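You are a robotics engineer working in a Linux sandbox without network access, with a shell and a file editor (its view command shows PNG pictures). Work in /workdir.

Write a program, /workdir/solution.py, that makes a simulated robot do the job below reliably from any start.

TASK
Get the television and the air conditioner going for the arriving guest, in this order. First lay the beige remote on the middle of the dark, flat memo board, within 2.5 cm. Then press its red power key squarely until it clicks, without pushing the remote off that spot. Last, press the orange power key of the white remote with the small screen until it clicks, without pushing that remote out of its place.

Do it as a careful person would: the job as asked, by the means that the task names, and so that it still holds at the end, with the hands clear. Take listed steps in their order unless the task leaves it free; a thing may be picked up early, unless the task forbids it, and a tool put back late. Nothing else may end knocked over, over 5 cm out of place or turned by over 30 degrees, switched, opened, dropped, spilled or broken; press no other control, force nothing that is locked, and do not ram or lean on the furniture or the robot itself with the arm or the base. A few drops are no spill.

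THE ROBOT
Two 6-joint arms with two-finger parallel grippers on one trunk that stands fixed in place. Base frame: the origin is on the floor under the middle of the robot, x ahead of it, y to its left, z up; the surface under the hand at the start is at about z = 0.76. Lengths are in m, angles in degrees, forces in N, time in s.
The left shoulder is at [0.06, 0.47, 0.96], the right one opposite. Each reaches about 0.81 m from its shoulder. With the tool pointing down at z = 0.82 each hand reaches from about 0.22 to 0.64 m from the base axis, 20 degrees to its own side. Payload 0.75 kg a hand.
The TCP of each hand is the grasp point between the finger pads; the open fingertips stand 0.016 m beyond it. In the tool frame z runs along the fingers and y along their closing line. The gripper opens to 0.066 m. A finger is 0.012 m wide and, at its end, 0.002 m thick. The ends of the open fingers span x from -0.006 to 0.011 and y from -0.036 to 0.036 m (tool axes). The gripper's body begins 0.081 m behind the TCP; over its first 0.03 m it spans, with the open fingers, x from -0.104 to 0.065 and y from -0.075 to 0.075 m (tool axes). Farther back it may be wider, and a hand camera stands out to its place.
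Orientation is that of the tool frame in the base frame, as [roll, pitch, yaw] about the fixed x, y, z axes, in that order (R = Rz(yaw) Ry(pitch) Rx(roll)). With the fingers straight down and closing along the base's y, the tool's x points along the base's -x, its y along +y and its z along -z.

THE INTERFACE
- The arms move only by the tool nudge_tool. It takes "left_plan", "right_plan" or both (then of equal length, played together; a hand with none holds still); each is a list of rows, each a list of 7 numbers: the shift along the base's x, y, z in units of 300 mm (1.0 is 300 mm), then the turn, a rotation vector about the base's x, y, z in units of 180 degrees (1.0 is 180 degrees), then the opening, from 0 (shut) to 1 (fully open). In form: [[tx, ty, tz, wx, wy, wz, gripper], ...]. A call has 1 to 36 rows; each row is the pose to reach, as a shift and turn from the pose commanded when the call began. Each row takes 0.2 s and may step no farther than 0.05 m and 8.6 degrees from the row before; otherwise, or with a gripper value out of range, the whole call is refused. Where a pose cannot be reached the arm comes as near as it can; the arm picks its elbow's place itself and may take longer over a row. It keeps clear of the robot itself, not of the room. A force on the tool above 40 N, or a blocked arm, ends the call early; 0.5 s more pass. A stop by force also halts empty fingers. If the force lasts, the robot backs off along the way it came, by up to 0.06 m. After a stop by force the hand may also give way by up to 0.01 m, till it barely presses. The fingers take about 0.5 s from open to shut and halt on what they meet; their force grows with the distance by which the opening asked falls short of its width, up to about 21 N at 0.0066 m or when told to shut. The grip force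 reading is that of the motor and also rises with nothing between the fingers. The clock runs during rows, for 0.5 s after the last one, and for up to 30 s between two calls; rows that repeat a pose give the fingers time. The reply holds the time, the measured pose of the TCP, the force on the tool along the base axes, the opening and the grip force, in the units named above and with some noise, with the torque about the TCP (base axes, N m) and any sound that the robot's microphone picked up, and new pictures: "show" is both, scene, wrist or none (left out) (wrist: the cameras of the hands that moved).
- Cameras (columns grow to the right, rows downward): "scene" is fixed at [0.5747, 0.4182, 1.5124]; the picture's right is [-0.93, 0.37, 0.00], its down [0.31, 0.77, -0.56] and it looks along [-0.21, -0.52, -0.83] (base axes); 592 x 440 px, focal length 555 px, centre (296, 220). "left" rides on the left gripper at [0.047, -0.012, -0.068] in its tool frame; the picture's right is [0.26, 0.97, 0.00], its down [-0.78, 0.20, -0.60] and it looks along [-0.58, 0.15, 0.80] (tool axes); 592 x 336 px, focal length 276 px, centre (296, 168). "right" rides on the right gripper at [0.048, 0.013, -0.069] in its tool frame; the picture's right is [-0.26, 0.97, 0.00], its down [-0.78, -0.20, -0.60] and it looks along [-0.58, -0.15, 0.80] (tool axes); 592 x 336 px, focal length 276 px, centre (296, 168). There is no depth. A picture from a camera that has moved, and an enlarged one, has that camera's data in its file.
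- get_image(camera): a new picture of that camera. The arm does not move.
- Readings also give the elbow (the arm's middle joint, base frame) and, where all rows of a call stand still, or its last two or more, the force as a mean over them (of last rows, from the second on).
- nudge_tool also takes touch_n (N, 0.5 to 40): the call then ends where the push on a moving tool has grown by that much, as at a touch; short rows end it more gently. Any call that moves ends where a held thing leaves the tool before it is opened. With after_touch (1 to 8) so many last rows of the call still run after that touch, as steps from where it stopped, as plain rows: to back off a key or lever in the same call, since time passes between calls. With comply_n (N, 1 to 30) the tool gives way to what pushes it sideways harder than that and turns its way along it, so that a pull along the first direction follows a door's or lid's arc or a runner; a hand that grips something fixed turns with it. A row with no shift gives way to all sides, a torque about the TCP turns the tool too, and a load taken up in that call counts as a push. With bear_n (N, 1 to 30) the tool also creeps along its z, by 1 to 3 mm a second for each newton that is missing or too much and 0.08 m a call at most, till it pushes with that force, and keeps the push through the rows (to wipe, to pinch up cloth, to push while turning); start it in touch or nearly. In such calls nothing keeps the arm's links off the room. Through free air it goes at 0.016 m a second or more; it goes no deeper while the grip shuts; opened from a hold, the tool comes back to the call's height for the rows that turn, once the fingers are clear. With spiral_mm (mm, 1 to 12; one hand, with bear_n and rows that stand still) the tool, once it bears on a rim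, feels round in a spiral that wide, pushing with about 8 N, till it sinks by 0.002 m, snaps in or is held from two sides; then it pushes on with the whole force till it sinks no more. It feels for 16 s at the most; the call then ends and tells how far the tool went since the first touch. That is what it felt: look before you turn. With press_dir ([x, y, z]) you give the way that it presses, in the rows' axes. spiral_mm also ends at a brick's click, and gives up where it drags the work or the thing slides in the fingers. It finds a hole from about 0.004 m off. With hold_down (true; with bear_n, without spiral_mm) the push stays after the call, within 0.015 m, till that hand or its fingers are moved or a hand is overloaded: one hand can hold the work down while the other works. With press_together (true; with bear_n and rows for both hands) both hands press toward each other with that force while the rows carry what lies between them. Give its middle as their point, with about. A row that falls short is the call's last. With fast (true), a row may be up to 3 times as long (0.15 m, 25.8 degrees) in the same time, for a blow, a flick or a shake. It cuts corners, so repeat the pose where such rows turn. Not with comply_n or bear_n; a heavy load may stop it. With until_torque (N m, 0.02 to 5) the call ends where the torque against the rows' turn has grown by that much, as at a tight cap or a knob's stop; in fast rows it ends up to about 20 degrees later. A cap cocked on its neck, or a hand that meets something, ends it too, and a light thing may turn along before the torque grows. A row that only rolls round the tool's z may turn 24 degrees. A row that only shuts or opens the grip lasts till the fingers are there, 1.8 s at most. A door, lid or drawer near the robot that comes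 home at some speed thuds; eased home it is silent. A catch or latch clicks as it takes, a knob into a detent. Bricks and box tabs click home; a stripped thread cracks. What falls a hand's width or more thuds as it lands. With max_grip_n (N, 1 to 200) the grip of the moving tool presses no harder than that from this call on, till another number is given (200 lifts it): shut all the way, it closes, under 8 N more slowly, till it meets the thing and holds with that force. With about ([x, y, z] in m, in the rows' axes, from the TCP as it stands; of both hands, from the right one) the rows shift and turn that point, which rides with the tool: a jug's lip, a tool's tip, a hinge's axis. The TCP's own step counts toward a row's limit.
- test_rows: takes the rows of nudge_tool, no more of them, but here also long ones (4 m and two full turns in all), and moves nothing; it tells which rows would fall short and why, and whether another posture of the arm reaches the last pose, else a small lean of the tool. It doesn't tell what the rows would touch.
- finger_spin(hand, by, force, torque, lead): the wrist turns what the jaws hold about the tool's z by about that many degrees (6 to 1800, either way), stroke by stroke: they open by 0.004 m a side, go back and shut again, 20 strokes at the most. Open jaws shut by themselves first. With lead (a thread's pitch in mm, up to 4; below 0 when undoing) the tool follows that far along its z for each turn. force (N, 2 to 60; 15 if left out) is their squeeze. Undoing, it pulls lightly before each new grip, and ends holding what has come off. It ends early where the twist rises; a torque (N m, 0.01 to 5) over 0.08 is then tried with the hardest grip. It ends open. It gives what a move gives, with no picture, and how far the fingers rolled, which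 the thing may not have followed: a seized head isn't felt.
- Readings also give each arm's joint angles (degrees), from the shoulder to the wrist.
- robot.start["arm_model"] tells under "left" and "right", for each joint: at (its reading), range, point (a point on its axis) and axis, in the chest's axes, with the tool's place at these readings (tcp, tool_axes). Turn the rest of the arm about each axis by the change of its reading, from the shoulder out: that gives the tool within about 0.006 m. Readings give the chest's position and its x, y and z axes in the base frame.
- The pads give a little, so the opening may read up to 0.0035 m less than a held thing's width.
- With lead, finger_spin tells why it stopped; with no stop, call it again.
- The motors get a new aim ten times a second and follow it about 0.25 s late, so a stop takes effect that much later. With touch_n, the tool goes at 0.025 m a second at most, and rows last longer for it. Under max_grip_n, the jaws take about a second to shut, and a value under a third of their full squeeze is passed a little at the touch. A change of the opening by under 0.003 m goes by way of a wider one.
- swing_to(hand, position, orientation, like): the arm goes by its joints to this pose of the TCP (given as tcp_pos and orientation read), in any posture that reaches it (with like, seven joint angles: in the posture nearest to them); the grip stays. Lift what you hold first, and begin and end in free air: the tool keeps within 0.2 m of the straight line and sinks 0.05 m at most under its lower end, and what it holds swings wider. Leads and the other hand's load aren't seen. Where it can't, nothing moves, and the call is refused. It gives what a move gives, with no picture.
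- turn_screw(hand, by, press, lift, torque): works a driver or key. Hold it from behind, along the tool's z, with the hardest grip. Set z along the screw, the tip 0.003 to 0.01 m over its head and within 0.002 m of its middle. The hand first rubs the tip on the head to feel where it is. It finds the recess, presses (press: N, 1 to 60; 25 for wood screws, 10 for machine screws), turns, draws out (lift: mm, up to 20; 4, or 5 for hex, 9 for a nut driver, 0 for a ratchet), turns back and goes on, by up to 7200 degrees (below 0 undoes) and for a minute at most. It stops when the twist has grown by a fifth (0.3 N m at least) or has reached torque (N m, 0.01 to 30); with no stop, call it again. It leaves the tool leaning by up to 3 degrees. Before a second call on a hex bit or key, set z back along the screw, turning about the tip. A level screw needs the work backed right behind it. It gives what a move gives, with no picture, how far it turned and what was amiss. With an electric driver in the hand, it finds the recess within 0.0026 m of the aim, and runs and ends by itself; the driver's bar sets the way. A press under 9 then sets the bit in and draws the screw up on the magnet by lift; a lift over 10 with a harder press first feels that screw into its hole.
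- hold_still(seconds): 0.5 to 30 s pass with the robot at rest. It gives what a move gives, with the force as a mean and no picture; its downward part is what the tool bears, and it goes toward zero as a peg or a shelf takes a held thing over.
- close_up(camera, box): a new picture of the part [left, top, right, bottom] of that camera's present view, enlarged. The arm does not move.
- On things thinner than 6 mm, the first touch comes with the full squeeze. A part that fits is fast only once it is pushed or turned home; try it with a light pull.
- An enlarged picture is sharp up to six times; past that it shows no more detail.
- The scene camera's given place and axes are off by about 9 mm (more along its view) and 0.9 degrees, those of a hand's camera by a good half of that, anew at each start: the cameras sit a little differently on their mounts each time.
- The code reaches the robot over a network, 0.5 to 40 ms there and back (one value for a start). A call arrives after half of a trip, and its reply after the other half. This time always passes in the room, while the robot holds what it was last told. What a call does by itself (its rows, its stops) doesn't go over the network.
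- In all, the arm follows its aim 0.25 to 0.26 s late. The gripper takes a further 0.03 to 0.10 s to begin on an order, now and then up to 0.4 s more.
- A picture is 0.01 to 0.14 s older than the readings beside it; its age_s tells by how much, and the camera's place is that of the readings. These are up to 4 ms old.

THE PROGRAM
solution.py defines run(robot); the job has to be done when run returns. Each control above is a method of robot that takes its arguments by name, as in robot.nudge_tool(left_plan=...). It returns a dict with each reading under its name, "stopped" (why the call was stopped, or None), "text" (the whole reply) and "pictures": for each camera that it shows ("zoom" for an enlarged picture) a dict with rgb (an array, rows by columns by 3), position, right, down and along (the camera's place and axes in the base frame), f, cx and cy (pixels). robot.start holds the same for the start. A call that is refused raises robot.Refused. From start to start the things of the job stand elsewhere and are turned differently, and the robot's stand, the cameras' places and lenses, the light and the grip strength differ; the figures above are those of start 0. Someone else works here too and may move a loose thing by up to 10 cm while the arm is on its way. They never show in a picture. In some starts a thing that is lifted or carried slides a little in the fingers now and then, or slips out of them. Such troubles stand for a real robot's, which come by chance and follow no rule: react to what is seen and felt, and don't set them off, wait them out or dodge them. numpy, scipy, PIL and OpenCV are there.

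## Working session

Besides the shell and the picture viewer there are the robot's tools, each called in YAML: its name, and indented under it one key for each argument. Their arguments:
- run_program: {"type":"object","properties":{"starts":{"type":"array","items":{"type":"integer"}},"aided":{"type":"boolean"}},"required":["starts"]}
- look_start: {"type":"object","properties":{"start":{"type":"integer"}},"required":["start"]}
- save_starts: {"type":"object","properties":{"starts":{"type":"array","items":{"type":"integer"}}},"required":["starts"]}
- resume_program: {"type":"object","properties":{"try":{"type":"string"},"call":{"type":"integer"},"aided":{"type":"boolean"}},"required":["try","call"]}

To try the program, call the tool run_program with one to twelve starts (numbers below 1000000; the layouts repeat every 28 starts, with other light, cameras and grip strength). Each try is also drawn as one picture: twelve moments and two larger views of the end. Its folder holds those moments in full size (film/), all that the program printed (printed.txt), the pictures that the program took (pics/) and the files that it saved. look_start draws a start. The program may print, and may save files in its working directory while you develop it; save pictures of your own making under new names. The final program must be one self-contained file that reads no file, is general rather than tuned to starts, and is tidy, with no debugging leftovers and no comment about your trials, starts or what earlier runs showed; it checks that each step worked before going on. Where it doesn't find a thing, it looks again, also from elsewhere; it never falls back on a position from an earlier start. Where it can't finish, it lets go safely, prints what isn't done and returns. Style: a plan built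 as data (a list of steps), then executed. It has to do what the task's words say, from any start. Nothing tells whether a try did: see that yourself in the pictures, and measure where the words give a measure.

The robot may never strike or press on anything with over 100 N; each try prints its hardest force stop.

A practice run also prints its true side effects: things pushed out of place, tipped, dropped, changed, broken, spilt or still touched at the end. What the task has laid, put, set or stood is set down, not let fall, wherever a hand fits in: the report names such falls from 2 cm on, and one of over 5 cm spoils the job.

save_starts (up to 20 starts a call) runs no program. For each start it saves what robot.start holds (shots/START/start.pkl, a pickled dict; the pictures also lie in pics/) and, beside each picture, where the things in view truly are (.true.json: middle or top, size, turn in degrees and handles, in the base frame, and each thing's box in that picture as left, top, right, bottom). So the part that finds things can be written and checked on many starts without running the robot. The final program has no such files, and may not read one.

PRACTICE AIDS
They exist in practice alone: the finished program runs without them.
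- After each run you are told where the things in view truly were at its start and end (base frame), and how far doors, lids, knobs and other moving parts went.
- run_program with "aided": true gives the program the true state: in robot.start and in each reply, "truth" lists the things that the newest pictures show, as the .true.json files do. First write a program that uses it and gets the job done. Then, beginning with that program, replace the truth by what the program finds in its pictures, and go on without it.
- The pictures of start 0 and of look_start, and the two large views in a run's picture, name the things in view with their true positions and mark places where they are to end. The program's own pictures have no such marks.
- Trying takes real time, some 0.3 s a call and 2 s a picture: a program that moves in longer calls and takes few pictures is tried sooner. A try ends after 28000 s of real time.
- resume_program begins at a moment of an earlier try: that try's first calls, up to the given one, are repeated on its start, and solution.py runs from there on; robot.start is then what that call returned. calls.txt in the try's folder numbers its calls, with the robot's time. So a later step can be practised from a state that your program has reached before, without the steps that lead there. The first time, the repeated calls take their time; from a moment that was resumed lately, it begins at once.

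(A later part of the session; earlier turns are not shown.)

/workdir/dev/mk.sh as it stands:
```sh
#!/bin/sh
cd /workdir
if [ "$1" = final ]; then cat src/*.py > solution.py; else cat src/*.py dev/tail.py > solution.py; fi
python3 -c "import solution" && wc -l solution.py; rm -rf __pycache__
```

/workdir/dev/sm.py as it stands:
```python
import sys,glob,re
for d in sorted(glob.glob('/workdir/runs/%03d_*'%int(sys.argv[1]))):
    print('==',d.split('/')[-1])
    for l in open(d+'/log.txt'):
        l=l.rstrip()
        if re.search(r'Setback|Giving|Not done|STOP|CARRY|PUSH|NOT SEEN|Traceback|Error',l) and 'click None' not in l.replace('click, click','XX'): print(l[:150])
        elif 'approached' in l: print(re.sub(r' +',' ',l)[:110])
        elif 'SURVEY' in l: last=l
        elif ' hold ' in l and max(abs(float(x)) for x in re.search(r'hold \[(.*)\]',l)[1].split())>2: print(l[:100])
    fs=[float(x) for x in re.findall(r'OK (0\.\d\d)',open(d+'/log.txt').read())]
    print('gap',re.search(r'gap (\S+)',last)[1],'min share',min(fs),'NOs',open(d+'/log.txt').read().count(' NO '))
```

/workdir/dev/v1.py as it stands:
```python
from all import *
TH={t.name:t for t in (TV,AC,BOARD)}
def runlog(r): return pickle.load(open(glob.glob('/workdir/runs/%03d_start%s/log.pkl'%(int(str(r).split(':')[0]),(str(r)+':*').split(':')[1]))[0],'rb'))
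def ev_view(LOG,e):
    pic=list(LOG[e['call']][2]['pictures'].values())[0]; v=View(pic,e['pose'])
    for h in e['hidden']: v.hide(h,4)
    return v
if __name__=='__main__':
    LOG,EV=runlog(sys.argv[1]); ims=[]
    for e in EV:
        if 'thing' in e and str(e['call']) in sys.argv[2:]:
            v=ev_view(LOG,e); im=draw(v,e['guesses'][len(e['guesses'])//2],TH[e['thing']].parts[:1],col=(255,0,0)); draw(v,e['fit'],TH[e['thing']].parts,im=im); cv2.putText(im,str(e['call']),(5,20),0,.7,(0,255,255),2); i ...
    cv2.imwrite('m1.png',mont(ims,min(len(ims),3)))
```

run_program:
  starts: [94,95,96,97,98,99]
  aided: true

```text
start 94: the program ran to its end; ended at 244 s after 114 calls; force stops 0; side effects: none; picture: runs/034_start94/film.png
truly, at the start (base frame, m): TV remote middle [0.562, -0.103, 0.768], turned 90.0 degrees; memo board middle [0.48, 0.002, 0.764], turned 90.0 degrees; TV power key middle [0.625, -0.114, 0.776], slid to -0.0 (shut 0.0, open 0.002); air conditioner power key middle [0.582, 0.099, 0.778], slid to -0.0 (shut 0.0, open 0.002); air conditioner remote middle [0.612, 0.107, 0.769], turned -93.0 degrees; lid middle [0.35, 0.22, 0.931], turned 70.0 degrees; night light middle [0.315, 0.06, 0.835], turned 90.0 degrees; lid middle [0.345, 0.29, 0.931], turned 85.0 degrees; water bottle middle [0.35, 0.22, 0.847], turned 70.0 degrees; TV remote key 0 middle [0.526, -0.103, 0.776], slid to -0.0 (shut 0.0, open 0.002); water bottle middle [0.345, 0.29, 0.847], turned 85.0 degrees; wooden tray middle [0.46, -0.415, 0.791], turned 90.0 degrees; channel down key middle [0.598, -0.115, 0.776], slid to -0.0 (shut 0.0, open 0.002); last channel key middle [0.598, -0.103, 0.776], slid to -0.0 (shut 0.0, open 0.002); channel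 up key middle [0.61, -0.115, 0.776], slid to -0.0 (shut 0.0, open 0.002); volume down key middle [0.598, -0.092, 0.776], slid to -0.0 (shut 0.0, open 0.002)
truly, at the end (base frame, m): TV remote middle [0.483, 0.005, 0.775], turned 150.0 degrees; memo board middle [0.48, 0.002, 0.764], turned 90.0 degrees; TV power key middle [0.523, 0.054, 0.784], slid to -0.0 (shut 0.0, open 0.002); air conditioner power key middle [0.582, 0.099, 0.778], slid to -0.0 (shut 0.0, open 0.002); air conditioner remote middle [0.612, 0.107, 0.769], turned -93.0 degrees; lid middle [0.345, 0.29, 0.931], turned 85.0 degrees; water bottle middle [0.35, 0.36, 0.847], turned 100.0 degrees; lid middle [0.35, 0.22, 0.931], turned 70.0 degrees; water bottle middle [0.345, 0.29, 0.847], turned 85.0 degrees; water bottle middle [0.35, 0.22, 0.847], turned 70.0 degrees; wooden tray middle [0.46, -0.415, 0.791], turned 90.0 degrees
truly, parts that move: TV power key slides from 0 (shut) to 2 (open) mm: -0 at the start, -0 to 1.5 on the way, -0 at the end; air conditioner power key slides from 0 (shut) to 2 (open) mm: -0 at the start, -0 to 1.5 on the way, -0 at the end; TV remote key 0 slides from 0 (shut) to 2 (open) mm: -0 at the start, -0 to -0 on the way, -0 at the end; channel down key slides from 0 (shut) to 2 (open) mm: -0 at the start, -0 to -0 on the way, -0 at the end; last channel key slides from 0 (shut) to 2 (open) mm: -0 at the start, -0 to -0 on the way, -0 at the end; channel up key slides from 0 (shut) to 2 (open) mm: -0 at the start, -0 to -0 on the way, -0 at the end; volume down key slides from 0 (shut) to 2 (open) mm: -0 at the start, -0 to -0 on the way, -0 at the end; display light key slides from 0 (shut) to 2 (open) mm: -0 at the start, -0 to -0 on the way, -0 at the end
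Done: the beige remote lies on the memo board and both power keys have clicked.

start 95: the program ran to its end; ended at 250 s after 114 calls; force stops 0; side effects: none; picture: runs/034_start95/film.png
truly, at the start (base frame, m): TV remote middle [0.487, -0.198, 0.768], turned 90.0 degrees; memo board middle [0.512, -0.061, 0.764], turned 71.0 degrees; air conditioner power key middle [0.514, 0.124, 0.778], slid to -0.0 (shut 0.0, open 0.002); air conditioner remote middle [0.483, 0.125, 0.769], turned 70.0 degrees; lid middle [0.35, 0.17, 0.931], turned 70.0 degrees; night light middle [0.315, 0.01, 0.835], turned 90.0 degrees; lid middle [0.345, 0.24, 0.931], turned 85.0 degrees; water bottle middle [0.35, 0.17, 0.847], turned 70.0 degrees; TV remote key 0 middle [0.451, -0.198, 0.776], slid to -0.0 (shut 0.0, open 0.002); TV remote key 7 middle [0.468, -0.186, 0.776], slid to -0.0 (shut 0.0, open 0.002); TV remote key 9 middle [0.468, -0.209, 0.776], slid to -0.0 (shut 0.0, open 0.002); TV remote key 5 middle [0.485, -0.198, 0.776], slid to -0.0 (shut 0.0, open 0.002); TV remote key 4 middle [0.485, -0.186, 0.776], slid to -0.0 (shut 0.0, open 0.002); TV remote key 6 middle [0.485, -0.209, 0.776], slid to -0.0 (shut 0.0, open 0.002); lid middle [0.35, 0.31, 0.931], turned 100.0 degrees; last channel key middle [0.523, -0.198, 0.776], slid to -0.0 (shut 0.0, open 0.002)
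truly, at the end (base frame, m): TV remote middle [0.518, -0.064, 0.775], turned -89.0 degrees; memo board middle [0.512, -0.061, 0.764], turned 70.0 degrees; TV power key middle [0.455, -0.055, 0.784], slid to -0.0 (shut 0.0, open 0.002); air conditioner power key middle [0.514, 0.123, 0.778], slid to -0.0 (shut 0.0, open 0.002); air conditioner remote middle [0.483, 0.125, 0.769], turned 69.0 degrees; lid middle [0.345, 0.38, 0.931], turned 115.0 degrees; lid middle [0.35, 0.31, 0.931], turned 100.0 degrees; water bottle middle [0.345, 0.38, 0.847], turned 115.0 degrees; lid middle [0.345, 0.24, 0.931], turned 85.0 degrees; water bottle middle [0.35, 0.31, 0.847], turned 100.0 degrees; lid middle [0.35, 0.17, 0.931], turned 70.0 degrees; water bottle middle [0.345, 0.24, 0.847], turned 85.0 degrees; water bottle middle [0.35, 0.17, 0.847], turned 70.0 degrees; wooden tray middle [0.46, -0.465, 0.791], turned 90.0 degrees
truly, parts that move: air conditioner power key slides from 0 (shut) to 2 (open) mm: -0 at the start, -0 to 1.5 on the way, -0 at the end; TV remote key 0 slides from 0 (shut) to 2 (open) mm: -0 at the start, -0 to -0 on the way, -0 at the end; TV remote key 7 slides from 0 (shut) to 2 (open) mm: -0 at the start, -0 to -0 on the way, -0 at the end; TV remote key 9 slides from 0 (shut) to 2 (open) mm: -0 at the start, -0 to -0 on the way, -0 at the end; TV remote key 5 slides from 0 (shut) to 2 (open) mm: -0 at the start, -0 to -0 on the way, -0 at the end; TV remote key 4 slides from 0 (shut) to 2 (open) mm: -0 at the start, -0 to -0 on the way, -0 at the end; TV remote key 6 slides from 0 (shut) to 2 (open) mm: -0 at the start, -0 to -0 on the way, -0 at the end; last channel key slides from 0 (shut) to 2 (open) mm: -0 at the start, -0 to -0 on the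 way, -0 at the end
Done: the beige remote lies on the memo board and both power keys have clicked.

start 96: the program ran to its end; ended at 255 s after 111 calls; force stops 0; side effects: none; picture: runs/034_start96/film.png
truly, at the start (base frame, m): TV remote middle [0.409, -0.186, 0.768], turned 90.0 degrees; memo board middle [0.527, -0.039, 0.764], turned -74.0 degrees; TV power key middle [0.472, -0.196, 0.776], slid to -0.0 (shut 0.0, open 0.002); air conditioner power key middle [0.512, 0.139, 0.778], slid to -0.0 (shut 0.0, open 0.002); air conditioner remote middle [0.487, 0.12, 0.769], turned 109.0 degrees; lid middle [0.35, 0.17, 0.931], turned 70.0 degrees; lid middle [0.345, 0.24, 0.931], turned 85.0 degrees; water bottle middle [0.35, 0.17, 0.847], turned 70.0 degrees; night light middle [0.315, 0.01, 0.835], turned 90.0 degrees; lid middle [0.35, 0.31, 0.931], turned 100.0 degrees; water bottle middle [0.345, 0.24, 0.847], turned 85.0 degrees; warmer key middle [0.476, 0.127, 0.778], slid to -0.0 (shut 0.0, open 0.002); cooler key middle [0.482, 0.109, 0.778], slid to -0.0 (shut 0.0, open 0.002); TV remote key 0 middle [0.373, -0.186, 0.776], slid to -0.0 (shut 0.0, open 0.002); water bottle middle [0.35, 0.31, 0.847], turned 100.0 degrees; TV remote key 7 middle [0.39, -0.174, 0.776], slid to -0.0 (shut 0.0, open 0.002)
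truly, at the end (base frame, m): TV remote middle [0.528, -0.036, 0.775], turned -64.0 degrees; memo board middle [0.527, -0.039, 0.764], turned -74.0 degrees; TV power key middle [0.467, -0.054, 0.784], slid to -0.0 (shut 0.0, open 0.002); air conditioner power key middle [0.512, 0.139, 0.778], slid to -0.0 (shut 0.0, open 0.002); air conditioner remote middle [0.487, 0.12, 0.769], turned 109.0 degrees; lid middle [0.345, 0.38, 0.931], turned 115.0 degrees; lid middle [0.35, 0.31, 0.931], turned 100.0 degrees; lid middle [0.355, 0.49, 0.867], turned 90.0 degrees; water bottle middle [0.345, 0.38, 0.847], turned 115.0 degrees; lid middle [0.345, 0.24, 0.931], turned 85.0 degrees; tea tin middle [0.355, 0.49, 0.816], turned 90.0 degrees; water bottle middle [0.35, 0.31, 0.847], turned 100.0 degrees; lid middle [0.35, 0.17, 0.931], turned 70.0 degrees; water bottle middle [0.345, 0.24, 0.847], turned 85.0 degrees; mug middle [0.42, 0.62, 0.807], turned 60.0 degrees; wooden tray middle [0.46, -0.465, 0.791], turned 90.0 degrees
truly, parts that move: TV power key slides from 0 (shut) to 2 (open) mm: -0 at the start, -0 to 1.5 on the way, -0 at the end; air conditioner power key slides from 0 (shut) to 2 (open) mm: -0 at the start, -0 to 1.5 on the way, -0 at the end; warmer key slides from 0 (shut) to 2 (open) mm: -0 at the start, -0 to -0 on the way, -0 at the end; cooler key slides from 0 (shut) to 2 (open) mm: -0 at the start, -0 to -0 on the way, -0 at the end; TV remote key 0 slides from 0 (shut) to 2 (open) mm: -0 at the start, -0 to -0 on the way, -0 at the end; TV remote key 7 slides from 0 (shut) to 2 (open) mm: -0 at the start, -0 to -0 on the way, -0 at the end; swing key slides from 0 (shut) to 2 (open) mm: -0 at the start, -0 to -0 on the way, -0 at the end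; fan speed key slides from 0 (shut) to 2 (open) mm: -0 at the start, -0 to -0 on the way, -0 at the end
Done: the beige remote lies on the memo board and both power keys have clicked.

start 97: the program ran to its end; ended at 482 s after 207 calls; force stops 0; side effects: none; picture: runs/034_start97/film.png
truly, at the start (base frame, m): TV remote middle [0.566, -0.132, 0.768], turned 90.0 degrees; memo board middle [0.52, 0.0, 0.764], turned 90.0 degrees; TV power key middle [0.629, -0.143, 0.776], slid to -0.0 (shut 0.0, open 0.002); air conditioner power key middle [0.55, 0.132, 0.778], slid to -0.0 (shut 0.0, open 0.002); air conditioner remote middle [0.525, 0.151, 0.769], turned 35.0 degrees; lid middle [0.35, 0.22, 0.931], turned 70.0 degrees; night light middle [0.315, 0.06, 0.835], turned 90.0 degrees; water bottle middle [0.35, 0.22, 0.847], turned 70.0 degrees; lid middle [0.345, 0.29, 0.931], turned 85.0 degrees; cooler key middle [0.513, 0.152, 0.778], slid to -0.0 (shut 0.0, open 0.002); fan speed key middle [0.523, 0.137, 0.778], slid to -0.0 (shut 0.0, open 0.002); mode key middle [0.534, 0.121, 0.778], slid to -0.0 (shut 0.0, open 0.002); warmer key middle [0.528, 0.163, 0.778], slid to -0.0 (shut 0.0, open 0.002); water bottle middle [0.345, 0.29, 0.847], turned 85.0 degrees; swing key middle [0.539, 0.147, 0.778], slid to -0.0 (shut 0.0, open 0.002); sleep key middle [0.546, 0.104, 0.778], slid to -0.0 (shut 0.0, open 0.002)
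truly, at the end (base frame, m): TV remote middle [0.523, 0.001, 0.775], turned -50.0 degrees; memo board middle [0.52, 0.0, 0.764], turned 90.0 degrees; TV power key middle [0.468, -0.031, 0.784], slid to -0.0 (shut 0.0, open 0.002); air conditioner power key middle [0.55, 0.132, 0.778], slid to -0.0 (shut 0.0, open 0.002); air conditioner remote middle [0.525, 0.151, 0.769], turned 35.0 degrees; lid middle [0.345, 0.29, 0.931], turned 85.0 degrees; water bottle middle [0.35, 0.36, 0.847], turned 100.0 degrees; lid middle [0.35, 0.22, 0.931], turned 70.0 degrees; water bottle middle [0.345, 0.29, 0.847], turned 85.0 degrees; water bottle middle [0.35, 0.22, 0.847], turned 70.0 degrees; wooden tray middle [0.46, -0.415, 0.791], turned 90.0 degrees
truly, parts that move: TV power key slides from 0 (shut) to 2 (open) mm: -0 at the start, -0 to 1.5 on the way, -0 at the end; air conditioner power key slides from 0 (shut) to 2 (open) mm: -0 at the start, -0 to 1.5 on the way, -0 at the end; cooler key slides from 0 (shut) to 2 (open) mm: -0 at the start, -0 to -0 on the way, -0 at the end; fan speed key slides from 0 (shut) to 2 (open) mm: -0 at the start, -0 to -0 on the way, -0 at the end; mode key slides from 0 (shut) to 2 (open) mm: -0 at the start, -0 to -0 on the way, -0 at the end; warmer key slides from 0 (shut) to 2 (open) mm: -0 at the start, -0 to -0 on the way, -0 at the end; swing key slides from 0 (shut) to 2 (open) mm: -0 at the start, -0 to -0 on the way, -0 at the end; sleep key slides from 0 (shut) to 2 (open) mm: -0 at the start, -0 to -0 on the way, -0 at the end
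Done: the beige remote lies on the memo board and both power keys have clicked.

start 98: the program ran to its end; ended at 242 s after 108 calls; force stops 0; side effects: none; picture: runs/034_start98/film.png
truly, at the start (base frame, m): TV remote middle [0.624, -0.155, 0.768], turned 90.0 degrees; memo board middle [0.432, 0.006, 0.764], turned -66.0 degrees; air conditioner power key middle [0.615, 0.14, 0.778], slid to -0.0 (shut 0.0, open 0.002); air conditioner remote middle [0.634, 0.115, 0.769], turned -161.0 degrees; lid middle [0.35, 0.22, 0.931], turned 70.0 degrees; night light middle [0.315, 0.06, 0.835], turned 90.0 degrees; lid middle [0.345, 0.29, 0.931], turned 85.0 degrees; water bottle middle [0.35, 0.22, 0.847], turned 70.0 degrees; water bottle middle [0.345, 0.29, 0.847], turned 85.0 degrees; lid middle [0.35, 0.36, 0.931], turned 100.0 degrees; wooden tray middle [0.46, -0.415, 0.791], turned 90.0 degrees; water bottle middle [0.35, 0.36, 0.847], turned 100.0 degrees; channel down key middle [0.66, -0.167, 0.776], slid to -0.0 (shut 0.0, open 0.002); last channel key middle [0.66, -0.155, 0.776], slid to -0.0 (shut 0.0, open 0.002); volume down key middle [0.66, -0.144, 0.776], slid to -0.0 (shut 0.0, open 0.002); TV menu key middle [0.672, -0.155, 0.776], slid to -0.0 (shut 0.0, open 0.002)
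truly, at the end (base frame, m): TV remote middle [0.436, 0.008, 0.775], turned 164.0 degrees; memo board middle [0.432, 0.006, 0.764], turned -66.0 degrees; TV power key middle [0.464, 0.066, 0.784], slid to -0.0 (shut 0.0, open 0.002); air conditioner power key middle [0.615, 0.14, 0.778], slid to -0.0 (shut 0.0, open 0.002); air conditioner remote middle [0.634, 0.115, 0.769], turned -161.0 degrees; lid middle [0.35, 0.36, 0.931], turned 100.0 degrees; lid middle [0.345, 0.29, 0.931], turned 85.0 degrees; water bottle middle [0.345, 0.43, 0.847], turned 115.0 degrees; water bottle middle [0.35, 0.36, 0.847], turned 100.0 degrees; lid middle [0.35, 0.22, 0.931], turned 70.0 degrees; water bottle middle [0.345, 0.29, 0.847], turned 85.0 degrees; water bottle middle [0.35, 0.22, 0.847], turned 70.0 degrees; wooden tray middle [0.46, -0.415, 0.791], turned 90.0 degrees
truly, parts that move: air conditioner power key slides from 0 (shut) to 2 (open) mm: -0 at the start, -0 to 1.5 on the way, -0 at the end; channel down key slides from 0 (shut) to 2 (open) mm: -0 at the start, -0 to -0 on the way, -0 at the end; last channel key slides from 0 (shut) to 2 (open) mm: -0 at the start, -0 to -0 on the way, -0 at the end; volume down key slides from 0 (shut) to 2 (open) mm: -0 at the start, -0 to -0 on the way, -0 at the end; TV menu key slides from 0 (shut) to 2 (open) mm: -0 at the start, -0 to -0 on the way, -0 at the end; display light key slides from 0 (shut) to 2 (open) mm: -0 at the start, -0 to -0 on the way, -0 at the end; swing key slides from 0 (shut) to 2 (open) mm: -0 at the start, -0 to -0 on the way, -0 at the end; warmer key slides from 0 (shut) to 2 (open) mm: -0 at the start, -0 to -0 on the way, -0 at the end
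Done: the beige remote lies on the memo board and both power keys have clicked.

start 99: the program ran to its end; ended at 246 s after 107 calls; force stops 0; side effects: none; picture: runs/034_start99/film.png
truly, at the start (base frame, m): TV remote middle [0.402, -0.05, 0.768], turned 90.0 degrees; memo board middle [0.509, 0.089, 0.764], turned -49.0 degrees; TV power key middle [0.465, -0.06, 0.776], slid to -0.0 (shut 0.0, open 0.002); air conditioner power key middle [0.491, 0.249, 0.778], slid to -0.0 (shut 0.0, open 0.002); air conditioner remote middle [0.519, 0.263, 0.769], turned -80.0 degrees; lid middle [0.35, 0.32, 0.931], turned 70.0 degrees; lid middle [0.345, 0.39, 0.931], turned 85.0 degrees; TV remote key 0 middle [0.366, -0.05, 0.776], slid to -0.0 (shut 0.0, open 0.002); TV remote key 9 middle [0.383, -0.061, 0.776], slid to -0.0 (shut 0.0, open 0.002); night light middle [0.315, 0.16, 0.835], turned 90.0 degrees; TV remote key 8 middle [0.383, -0.05, 0.776], slid to -0.0 (shut 0.0, open 0.002); TV remote key 6 middle [0.4, -0.061, 0.776], slid to -0.0 (shut 0.0, open 0.002); TV remote key 7 middle [0.383, -0.038, 0.776], slid to -0.0 (shut 0.0, open 0.002); TV remote key 5 middle [0.4, -0.05, 0.776], slid to -0.0 (shut 0.0, open 0.002); TV remote key 3 middle [0.417, -0.061, 0.776], slid to -0.0 (shut 0.0, open 0.002); TV remote key 4 middle [0.4, -0.038, 0.776], slid to -0.0 (shut 0.0, open 0.002)
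truly, at the end (base frame, m): TV remote middle [0.511, 0.089, 0.775], turned 141.0 degrees; memo board middle [0.509, 0.089, 0.764], turned -49.0 degrees; TV power key middle [0.559, 0.131, 0.784], slid to -0.0 (shut 0.0, open 0.002); air conditioner power key middle [0.491, 0.248, 0.778], slid to -0.0 (shut 0.0, open 0.002); air conditioner remote middle [0.519, 0.263, 0.769], turned -80.0 degrees; lid middle [0.35, 0.46, 0.931], turned 100.0 degrees; lid middle [0.345, 0.53, 0.931], turned 115.0 degrees; lid middle [0.345, 0.39, 0.931], turned 85.0 degrees; lid middle [0.35, 0.32, 0.931], turned 70.0 degrees; water bottle middle [0.35, 0.46, 0.847], turned 100.0 degrees; water bottle middle [0.345, 0.53, 0.847], turned 115.0 degrees; water bottle middle [0.345, 0.39, 0.847], turned 85.0 degrees; lid middle [0.355, 0.64, 0.867], turned 90.0 degrees; water bottle middle [0.35, 0.32, 0.847], turned 70.0 degrees; tea tin middle [0.355, 0.64, 0.816], turned 90.0 degrees; night light middle [0.315, 0.16, 0.835], turned 90.0 degrees
truly, parts that move: TV power key slides from 0 (shut) to 2 (open) mm: -0 at the start, -0 to 1.5 on the way, -0 at the end; air conditioner power key slides from 0 (shut) to 2 (open) mm: -0 at the start, -0 to 1.5 on the way, -0 at the end; TV remote key 0 slides from 0 (shut) to 2 (open) mm: -0 at the start, -0 to -0 on the way, -0 at the end; TV remote key 9 slides from 0 (shut) to 2 (open) mm: -0 at the start, -0 to -0 on the way, -0 at the end; TV remote key 8 slides from 0 (shut) to 2 (open) mm: -0 at the start, -0 to -0 on the way, -0 at the end; TV remote key 6 slides from 0 (shut) to 2 (open) mm: -0 at the start, -0 to -0 on the way, -0 at the end; TV remote key 7 slides from 0 (shut) to 2 (open) mm: -0 at the start, -0 to -0 on the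 way, -0 at the end; TV remote key 5 slides from 0 (shut) to 2 (open) mm: -0 at the start, -0 to -0 on the way, -0 at the end
Done: the beige remote lies on the memo board and both power keys have clicked.
```

```bash
cd /workdir/dev && python3 sm.py 34 | grep -v approached; python3 x16.py 34; for d in ../runs/034_*; do echo $d; grep "LANDMARK" $d/log.txt; grep -m5 " anchor" $d/log.txt | cut -c1-150; done
```

```text
== 034_start94
[26 75] CARRY 3s right cost 15 along -10 lean 20 roll 0 -> [489.5  -1.8] yaw 61 lift 26 last True
[48 119]   hold [-0.4 -2.5  0.2 -0.2 -0.  -0.7] 0.0372
gap 4.0 min share 0.86 NOs 0
== 034_start95
[26 73] CARRY 3s right cost 19 along 10 lean 12 roll 6 -> [517.8 -55.1] yaw 180 lift 26 last True
gap 6.5 min share 0.86 NOs 0
== 034_start96
[26 74] CARRY 3s right cost 13 along 10 lean 20 roll 0 -> [532.5 -30.8] yaw -154 lift 26 last True
gap 2.9 min share 0.85 NOs 0
== 034_start97
[30 89] CARRY 3s right cost 29 along 0 lean 20 roll 0 -> [ 420. -100.] yaw -40 lift 26 last False
[50 130]   hold [-0.5 -2.4  0.3 -0.  -0.1  0. ] 0.0374
[56 143]   hold [ 1.3  0.1  2.3 -0.5  1.6 -0.3] 0.0373
[97 236] CARRY 2s right cost 14 along 10 lean 25 roll 0 -> [512.7  -1.1] yaw -141 lift 26 last True
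gap 3.4 min share 0.9 NOs 0
== 034_start98
[25 75] CARRY 3s right cost 30 along -10 lean 31 roll -6 -> [421.9   2.7] yaw 73 lift 26 last True
gap 4.6 min share 0.81 NOs 0
== 034_start99
[25 78] CARRY 2s left cost 16 along 0 lean 16 roll -12 -> [508.5 101.3] yaw 51 lift 26 last True
[44 123]   hold [ 0.4  2.8 -0.5  0.1  0.1  0.1] 0.0389
gap 2.0 min share 0.84 NOs 0
-3.0 034_start94 left slant 18 clicks 1 remote 0.0 board 0.0 bear 13.7
-12.8 034_start98 left slant 18 clicks 1 remote 1.0 board 0.0 bear 18.5
-24.0 034_start97 right slant 18 clicks 1 remote 0.0 board 0.0 bear 18.1
-42.1 034_start95 right slant 18 clicks 1 remote 1.0 board 0.0 bear 15.2
-52.9 034_start96 right slant 18 clicks 1 remote 0.0 board 0.0 bear 18.2
-54.6 034_start99 left slant 18 clicks 1 remote 1.0 board 0.0 bear 16.1
6 rest clicks []
../runs/034_start94
[13 36] LANDMARK right white remote True
[21 61] LANDMARK left white remote True
[13 36]   anchor right [-16.6  -2.7 -13.3  -2.5  -0.1   2.4] shift [ 8.2 -1.2  4.3] bias [ 2.5  0.1 -2.4]
[21 61]   anchor left [-13.9   2.6  -5.8  -0.3   1.3  -2.2] shift [ 4.7 -8.7  3.3] bias [ 0.3 -1.3  2.2]
[30 99]   anchor right [-1.3 -4.8  3.9 -0.8  0.4  0.2] shift [8.8 2.3 0.2] bias [ 3.4 -0.3 -2.6]
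[32 102]   anchor right [-0.3  0.7  0.1 -0.4  0.3  0. ] shift [ 8.8  1.1 -0. ] bias [ 3.7 -0.5 -2.6]
[34 104]   anchor right [-0.1 -0.   0.5 -0.1  0.2  0.1] shift [ 8.8  1.  -0.6] bias [ 3.9 -0.7 -2.7]
../runs/034_start95
[14 36] LANDMARK right white remote True
[21 61] LANDMARK left white remote True
[14 36]   anchor right [-15.1   0.4  -6.6  -1.2  -0.5   5.1] shift [1.4 5.  3.8] bias [ 1.2  0.5 -5.1]
[21 61]   anchor left [10.6 -4.2  2.1  1.8 -4.2 -2.2] shift [4.9 7.4 4.1] bias [-1.8  4.2  2.2]
[31 101]   anchor right [-4.6 -4.5  3.7  0.1  0.7  0.5] shift [4.9 9.5 0.3] bias [ 1.1 -0.2 -5.5]
[33 104]   anchor right [-0.  -0.2 -0.2  0.3  0.1  0.2] shift [ 4.8 10.1  0.5] bias [ 0.8 -0.3 -5.7]
[35 107]   anchor right [ 0.3 -0.3  0.3  0.2  0.1  0.1] shift [ 4.5 10.5  0.2] bias [ 0.7 -0.4 -5.8]
../runs/034_start96
[14 37] LANDMARK right white remote True
[21 61] LANDMARK left white remote True
[14 37]   anchor right [ -4.9 -19.5  -6.9  -0.9   0.1  -0.1] shift [ 4.6 14.9  3.8] bias [ 0.9 -0.1  0.1]
[21 61]   anchor left [ 4.6 -9.1  1.2  0.2 -2.6  0.9] shift [ 9.2 11.8  4. ] bias [-0.2  2.6 -0.9]
[31 102]   anchor right [ 1.8  0.1  5.4 -0.   0.4  0.4] shift [ 2.1 14.5 -1.3] bias [ 1.  -0.6 -0.3]
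[33 104]   anchor right [-0.3  0.2  0.1  0.1  0.1  0.1] shift [ 2.2 14.4 -1.4] bias [ 0.8 -0.6 -0.4]
[35 106]   anchor right [-0.2 -0.2 -0.2 -0.2  0.1  0.1] shift [ 2.3 14.4 -1.1] bias [ 1.  -0.8 -0.4]
../runs/034_start97
[15 43] LANDMARK right beige remote True
[25 76] LANDMARK left beige remote True
[83 199] LANDMARK right beige remote True
[92 225] LANDMARK left beige remote True
[153 349] LANDMARK right beige remote True
[162 380] LANDMARK left beige remote True
[15 43]   anchor right [13.5 -0.7 -2.4 -0.7 -0.3  2.2] shift [-15.3   2.6   2. ] bias [ 0.7  0.3 -2.2]
[25 76]   anchor left [  4.5   0.1 -11.1   1.7  -0.6  -1. ] shift [-5.3  4.8  6.8] bias [-1.7  0.6  1. ]
[34 112]   anchor right [-3.5  4.8  2.6 -0.2 -0.3  0.4] shift [-11.3  -2.3  -0.5] bias [ 0.9  0.6 -2.5]
[36 115]   anchor right [-0.7  0.8 -0.  -0.1  0.1  0.1] shift [-10.8  -3.3  -0.5] bias [ 1.   0.5 -2.6]
[38 117]   anchor right [-0.   0.2  0.2 -0.1  0.1  0. ] shift [-10.8  -3.6  -0.8] bias [ 1.1  0.4 -2.7]
../runs/034_start98
[13 36] LANDMARK right white remote True
[20 62] LANDMARK left white remote True
[13 36]   anchor right [ -6.5  -1.1 -11.9   0.2   3.6   0.6] shift [-12.2   4.2  -0.6] bias [-0.2 -3.6 -0.6]
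[20 62]   anchor left [13.8  4.1 -1.6  1.5 -2.  -0.8] shift [-6.   0.5  4.5] bias [-1.5  2.   0.8]
[29 100]   anchor right [ 2.8 -6.8 -3.6 -0.1 -0.5 -1.5] shift [-14.4   9.5   3.5] bias [-0.1 -3.1  0.9]
[31 103]   anchor right [-1.   0.5  1.   0.   0.2 -0.3] shift [-13.6   8.9   2.4] bias [-0.1 -3.2  1.3]
[33 106]   anchor right [ 0.2 -0.1 -0.1  0.1  0.  -0. ] shift [-13.8   9.1   2.5] bias [-0.2 -3.3  1.3]
../runs/034_start99
[13 42] LANDMARK right white remote True
[20 67] LANDMARK left white remote True
[13 42]   anchor right [-18.9  19.   14.4   2.9  -0.    2.8] shift [3.3 2.9 1.9] bias [-2.9  0.  -2.8]
[20 67]   anchor left [22.8 -9.1  5.3 -0.  -3.7  0.6] shift [-5.1 10.6  4.6] bias [ 0.   3.7 -0.6]
[30 108]   anchor left [ -9.1 -15.7   5.1  -1.    0.2   0.2] shift [ 3.8 24.5  0. ] bias [ 1.   3.5 -0.8]
[32 110]   anchor left [-1.   0.8  1.3 -0.4  0.6 -0.5] shift [ 4.1 23.2 -1.3] bias [ 1.4  2.9 -0.3]
[34 113]   anchor left [-0.3 -0.2  0.6 -0.1  0.3  0. ] shift [ 4.1 23.3 -1.9] bias [ 1.5  2.6 -0.3]
```

```bash
cd /workdir && dev/mk.sh final && grep -nE "truth|pickle|open\(|_log|_skip|harness" solution.py; awk 'length>120' solution.py | wc -l; python3 -m pyflakes solution.py 2>&1 | head; diff dev/final_029.py solution.py; ls runs | sed 's/.*start//' | sort -n | uniq | tr '\n' ' '; ls runs | tail -3
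```

```text
1529 solution.py
0
python3.13: No module named pyflakes
721c721
<         """Find where the camera sits from where it shows the open fingertips."""
---
>         """Find where the camera sits from where it shows the open fingertips; False if they aren't clear."""
730c730
<             raise Setback(f"the {self.side} camera doesn't show both fingers clearly")
---
>             return False
731a732
>         return True
1068a1070,1074
> def key_overhang(room, places):
>     """How far beyond the board's side the beige remote's power key lies; pressed there, the remote would tip."""
>     return np.abs(point_of(np.linalg.inv(room.places[BOARD]) @ places, TV.key)[..., 1]) - BOARD.size[1] / 2
> 
> 
1071,1074c1077,1078
<     board = room.places[BOARD]
<     turned = flat_pose(0, 0, BOARD.size[2], np.arange(0, 360, 10) * DEG)
<     overhang = np.abs(point_of(turned, TV.key)[:, 1]) - BOARD.size[1] / 2
<     places = board @ turned
---
>     places = room.places[BOARD] @ flat_pose(0, 0, BOARD.size[2], np.arange(0, 360, 10) * DEG)
>     places = places[key_overhang(room, places) < -0.004]
1077c1081
<     return places, cost + 60 * (overhang + 0.045) + 1200 * np.maximum(overhang + 0.005, 0)
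---
>     return places, cost + 60 * (key_overhang(room, places) + 0.045)
1189c1193
<         self.landmark = None  # the thing by which the hands were aligned, and where it lay
---
>         self.landmarks = {}  # the things by which the hands were aligned, and where they lay
1244c1248
<                 seen = find_thing(self.robot, arm.side, arm.view(), thing)
---
>                 seen = self.find_with(arm, thing)
1250a1255,1264
>     def find_with(self, arm, thing):
>         """Search a hand's whole view for a thing; the board may have the beige remote lying across it."""
>         view = arm.view()
>         seen = find_thing(self.robot, arm.side, view, thing)
>         cover = thing is BOARD and not seen and find_thing(self.robot, arm.side, view, TV)
>         if cover:
>             view.hide(transform(cover.pose, TV.parts[0].points))
>             seen = find_thing(self.robot, arm.side, view, thing)
>         return seen
> 
1252c1266,1267
<         return self.landmark is not None and gap_between(self.room.places[self.landmark[0]], self.landmark[1]) < 0.008
---
>         gaps = [gap_between(self.room.places[thing], place) for thing, place in self.landmarks.items()]
>         return max(gaps, default=np.inf) < 0.008
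1256,1257c1271
<         thing = next(iter(self.in_scene), BOARD)
<         known = self.room.places[thing]
---
>         landmarks = {}
1260,1263c1274,1280
<             arm.travel(lookout(arm, known[:3, 3]))
<             arm.calibrate()
<             if not self.look_from_afar(arm, thing, known):
<                 raise Setback(f"the {arm.side} hand doesn't find the {thing.name}")
---
>             for thing in self.in_scene or self.room.places:
>                 known = landmarks[thing] = self.room.places[thing]
>                 arm.travel(lookout(arm, known[:3, 3]))
>                 if arm.calibrate() and self.look_from_afar(arm, thing, known):
>                     break
>             else:
>                 raise Setback(f"the {arm.side} hand's camera finds nothing to go by")
1265c1282
<         self.landmark = thing, known
---
>         self.landmarks = landmarks
1268,1269c1285,1286
<         """Search the hand's whole view for a thing of known pose, and correct the arm's readings by it."""
<         seen = find_thing(self.robot, arm.side, arm.view(), thing)
---
>         """Correct the arm's readings by a thing of known pose, wherever that is in its camera's view."""
>         seen = self.find_with(arm, thing)
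1291c1308
<             self.landmark = None
---
>             self.landmarks = {}
1337c1354
<         if self.clicks[TV]:
---
>         if self.is_switched_on(TV):
1339c1356,1357
<         return gap < 0.013 and np.isfinite(self.best_press(TV)[0])
---
>         is_borne = key_overhang(self.room, self.room.places[TV]) < 0.002
>         return gap < 0.013 and is_borne and np.isfinite(self.best_press(TV)[0])
0 3 6 16 21 23 24 28 29 30 31 32 33 35 36 37 38 39 40 41 42 43 45 46 47 48 49 50 51 52 53 54 55 56 57 58 59 60 61 62 63 64 65 66 67 68 69 70 71 72 73 74 75 76 77 78 79 80 81 82 83 84 85 86 87 88 89 90 91 92 93 94 95 96 97 98 99 106 107 108 111 200 201 202 203 204 205 206 207 208 209 210 211 212 213 214 215 216 217 218 219 220 221 222 223 224 225 226 227 245 273 034_start97
034_start98
034_start99
```

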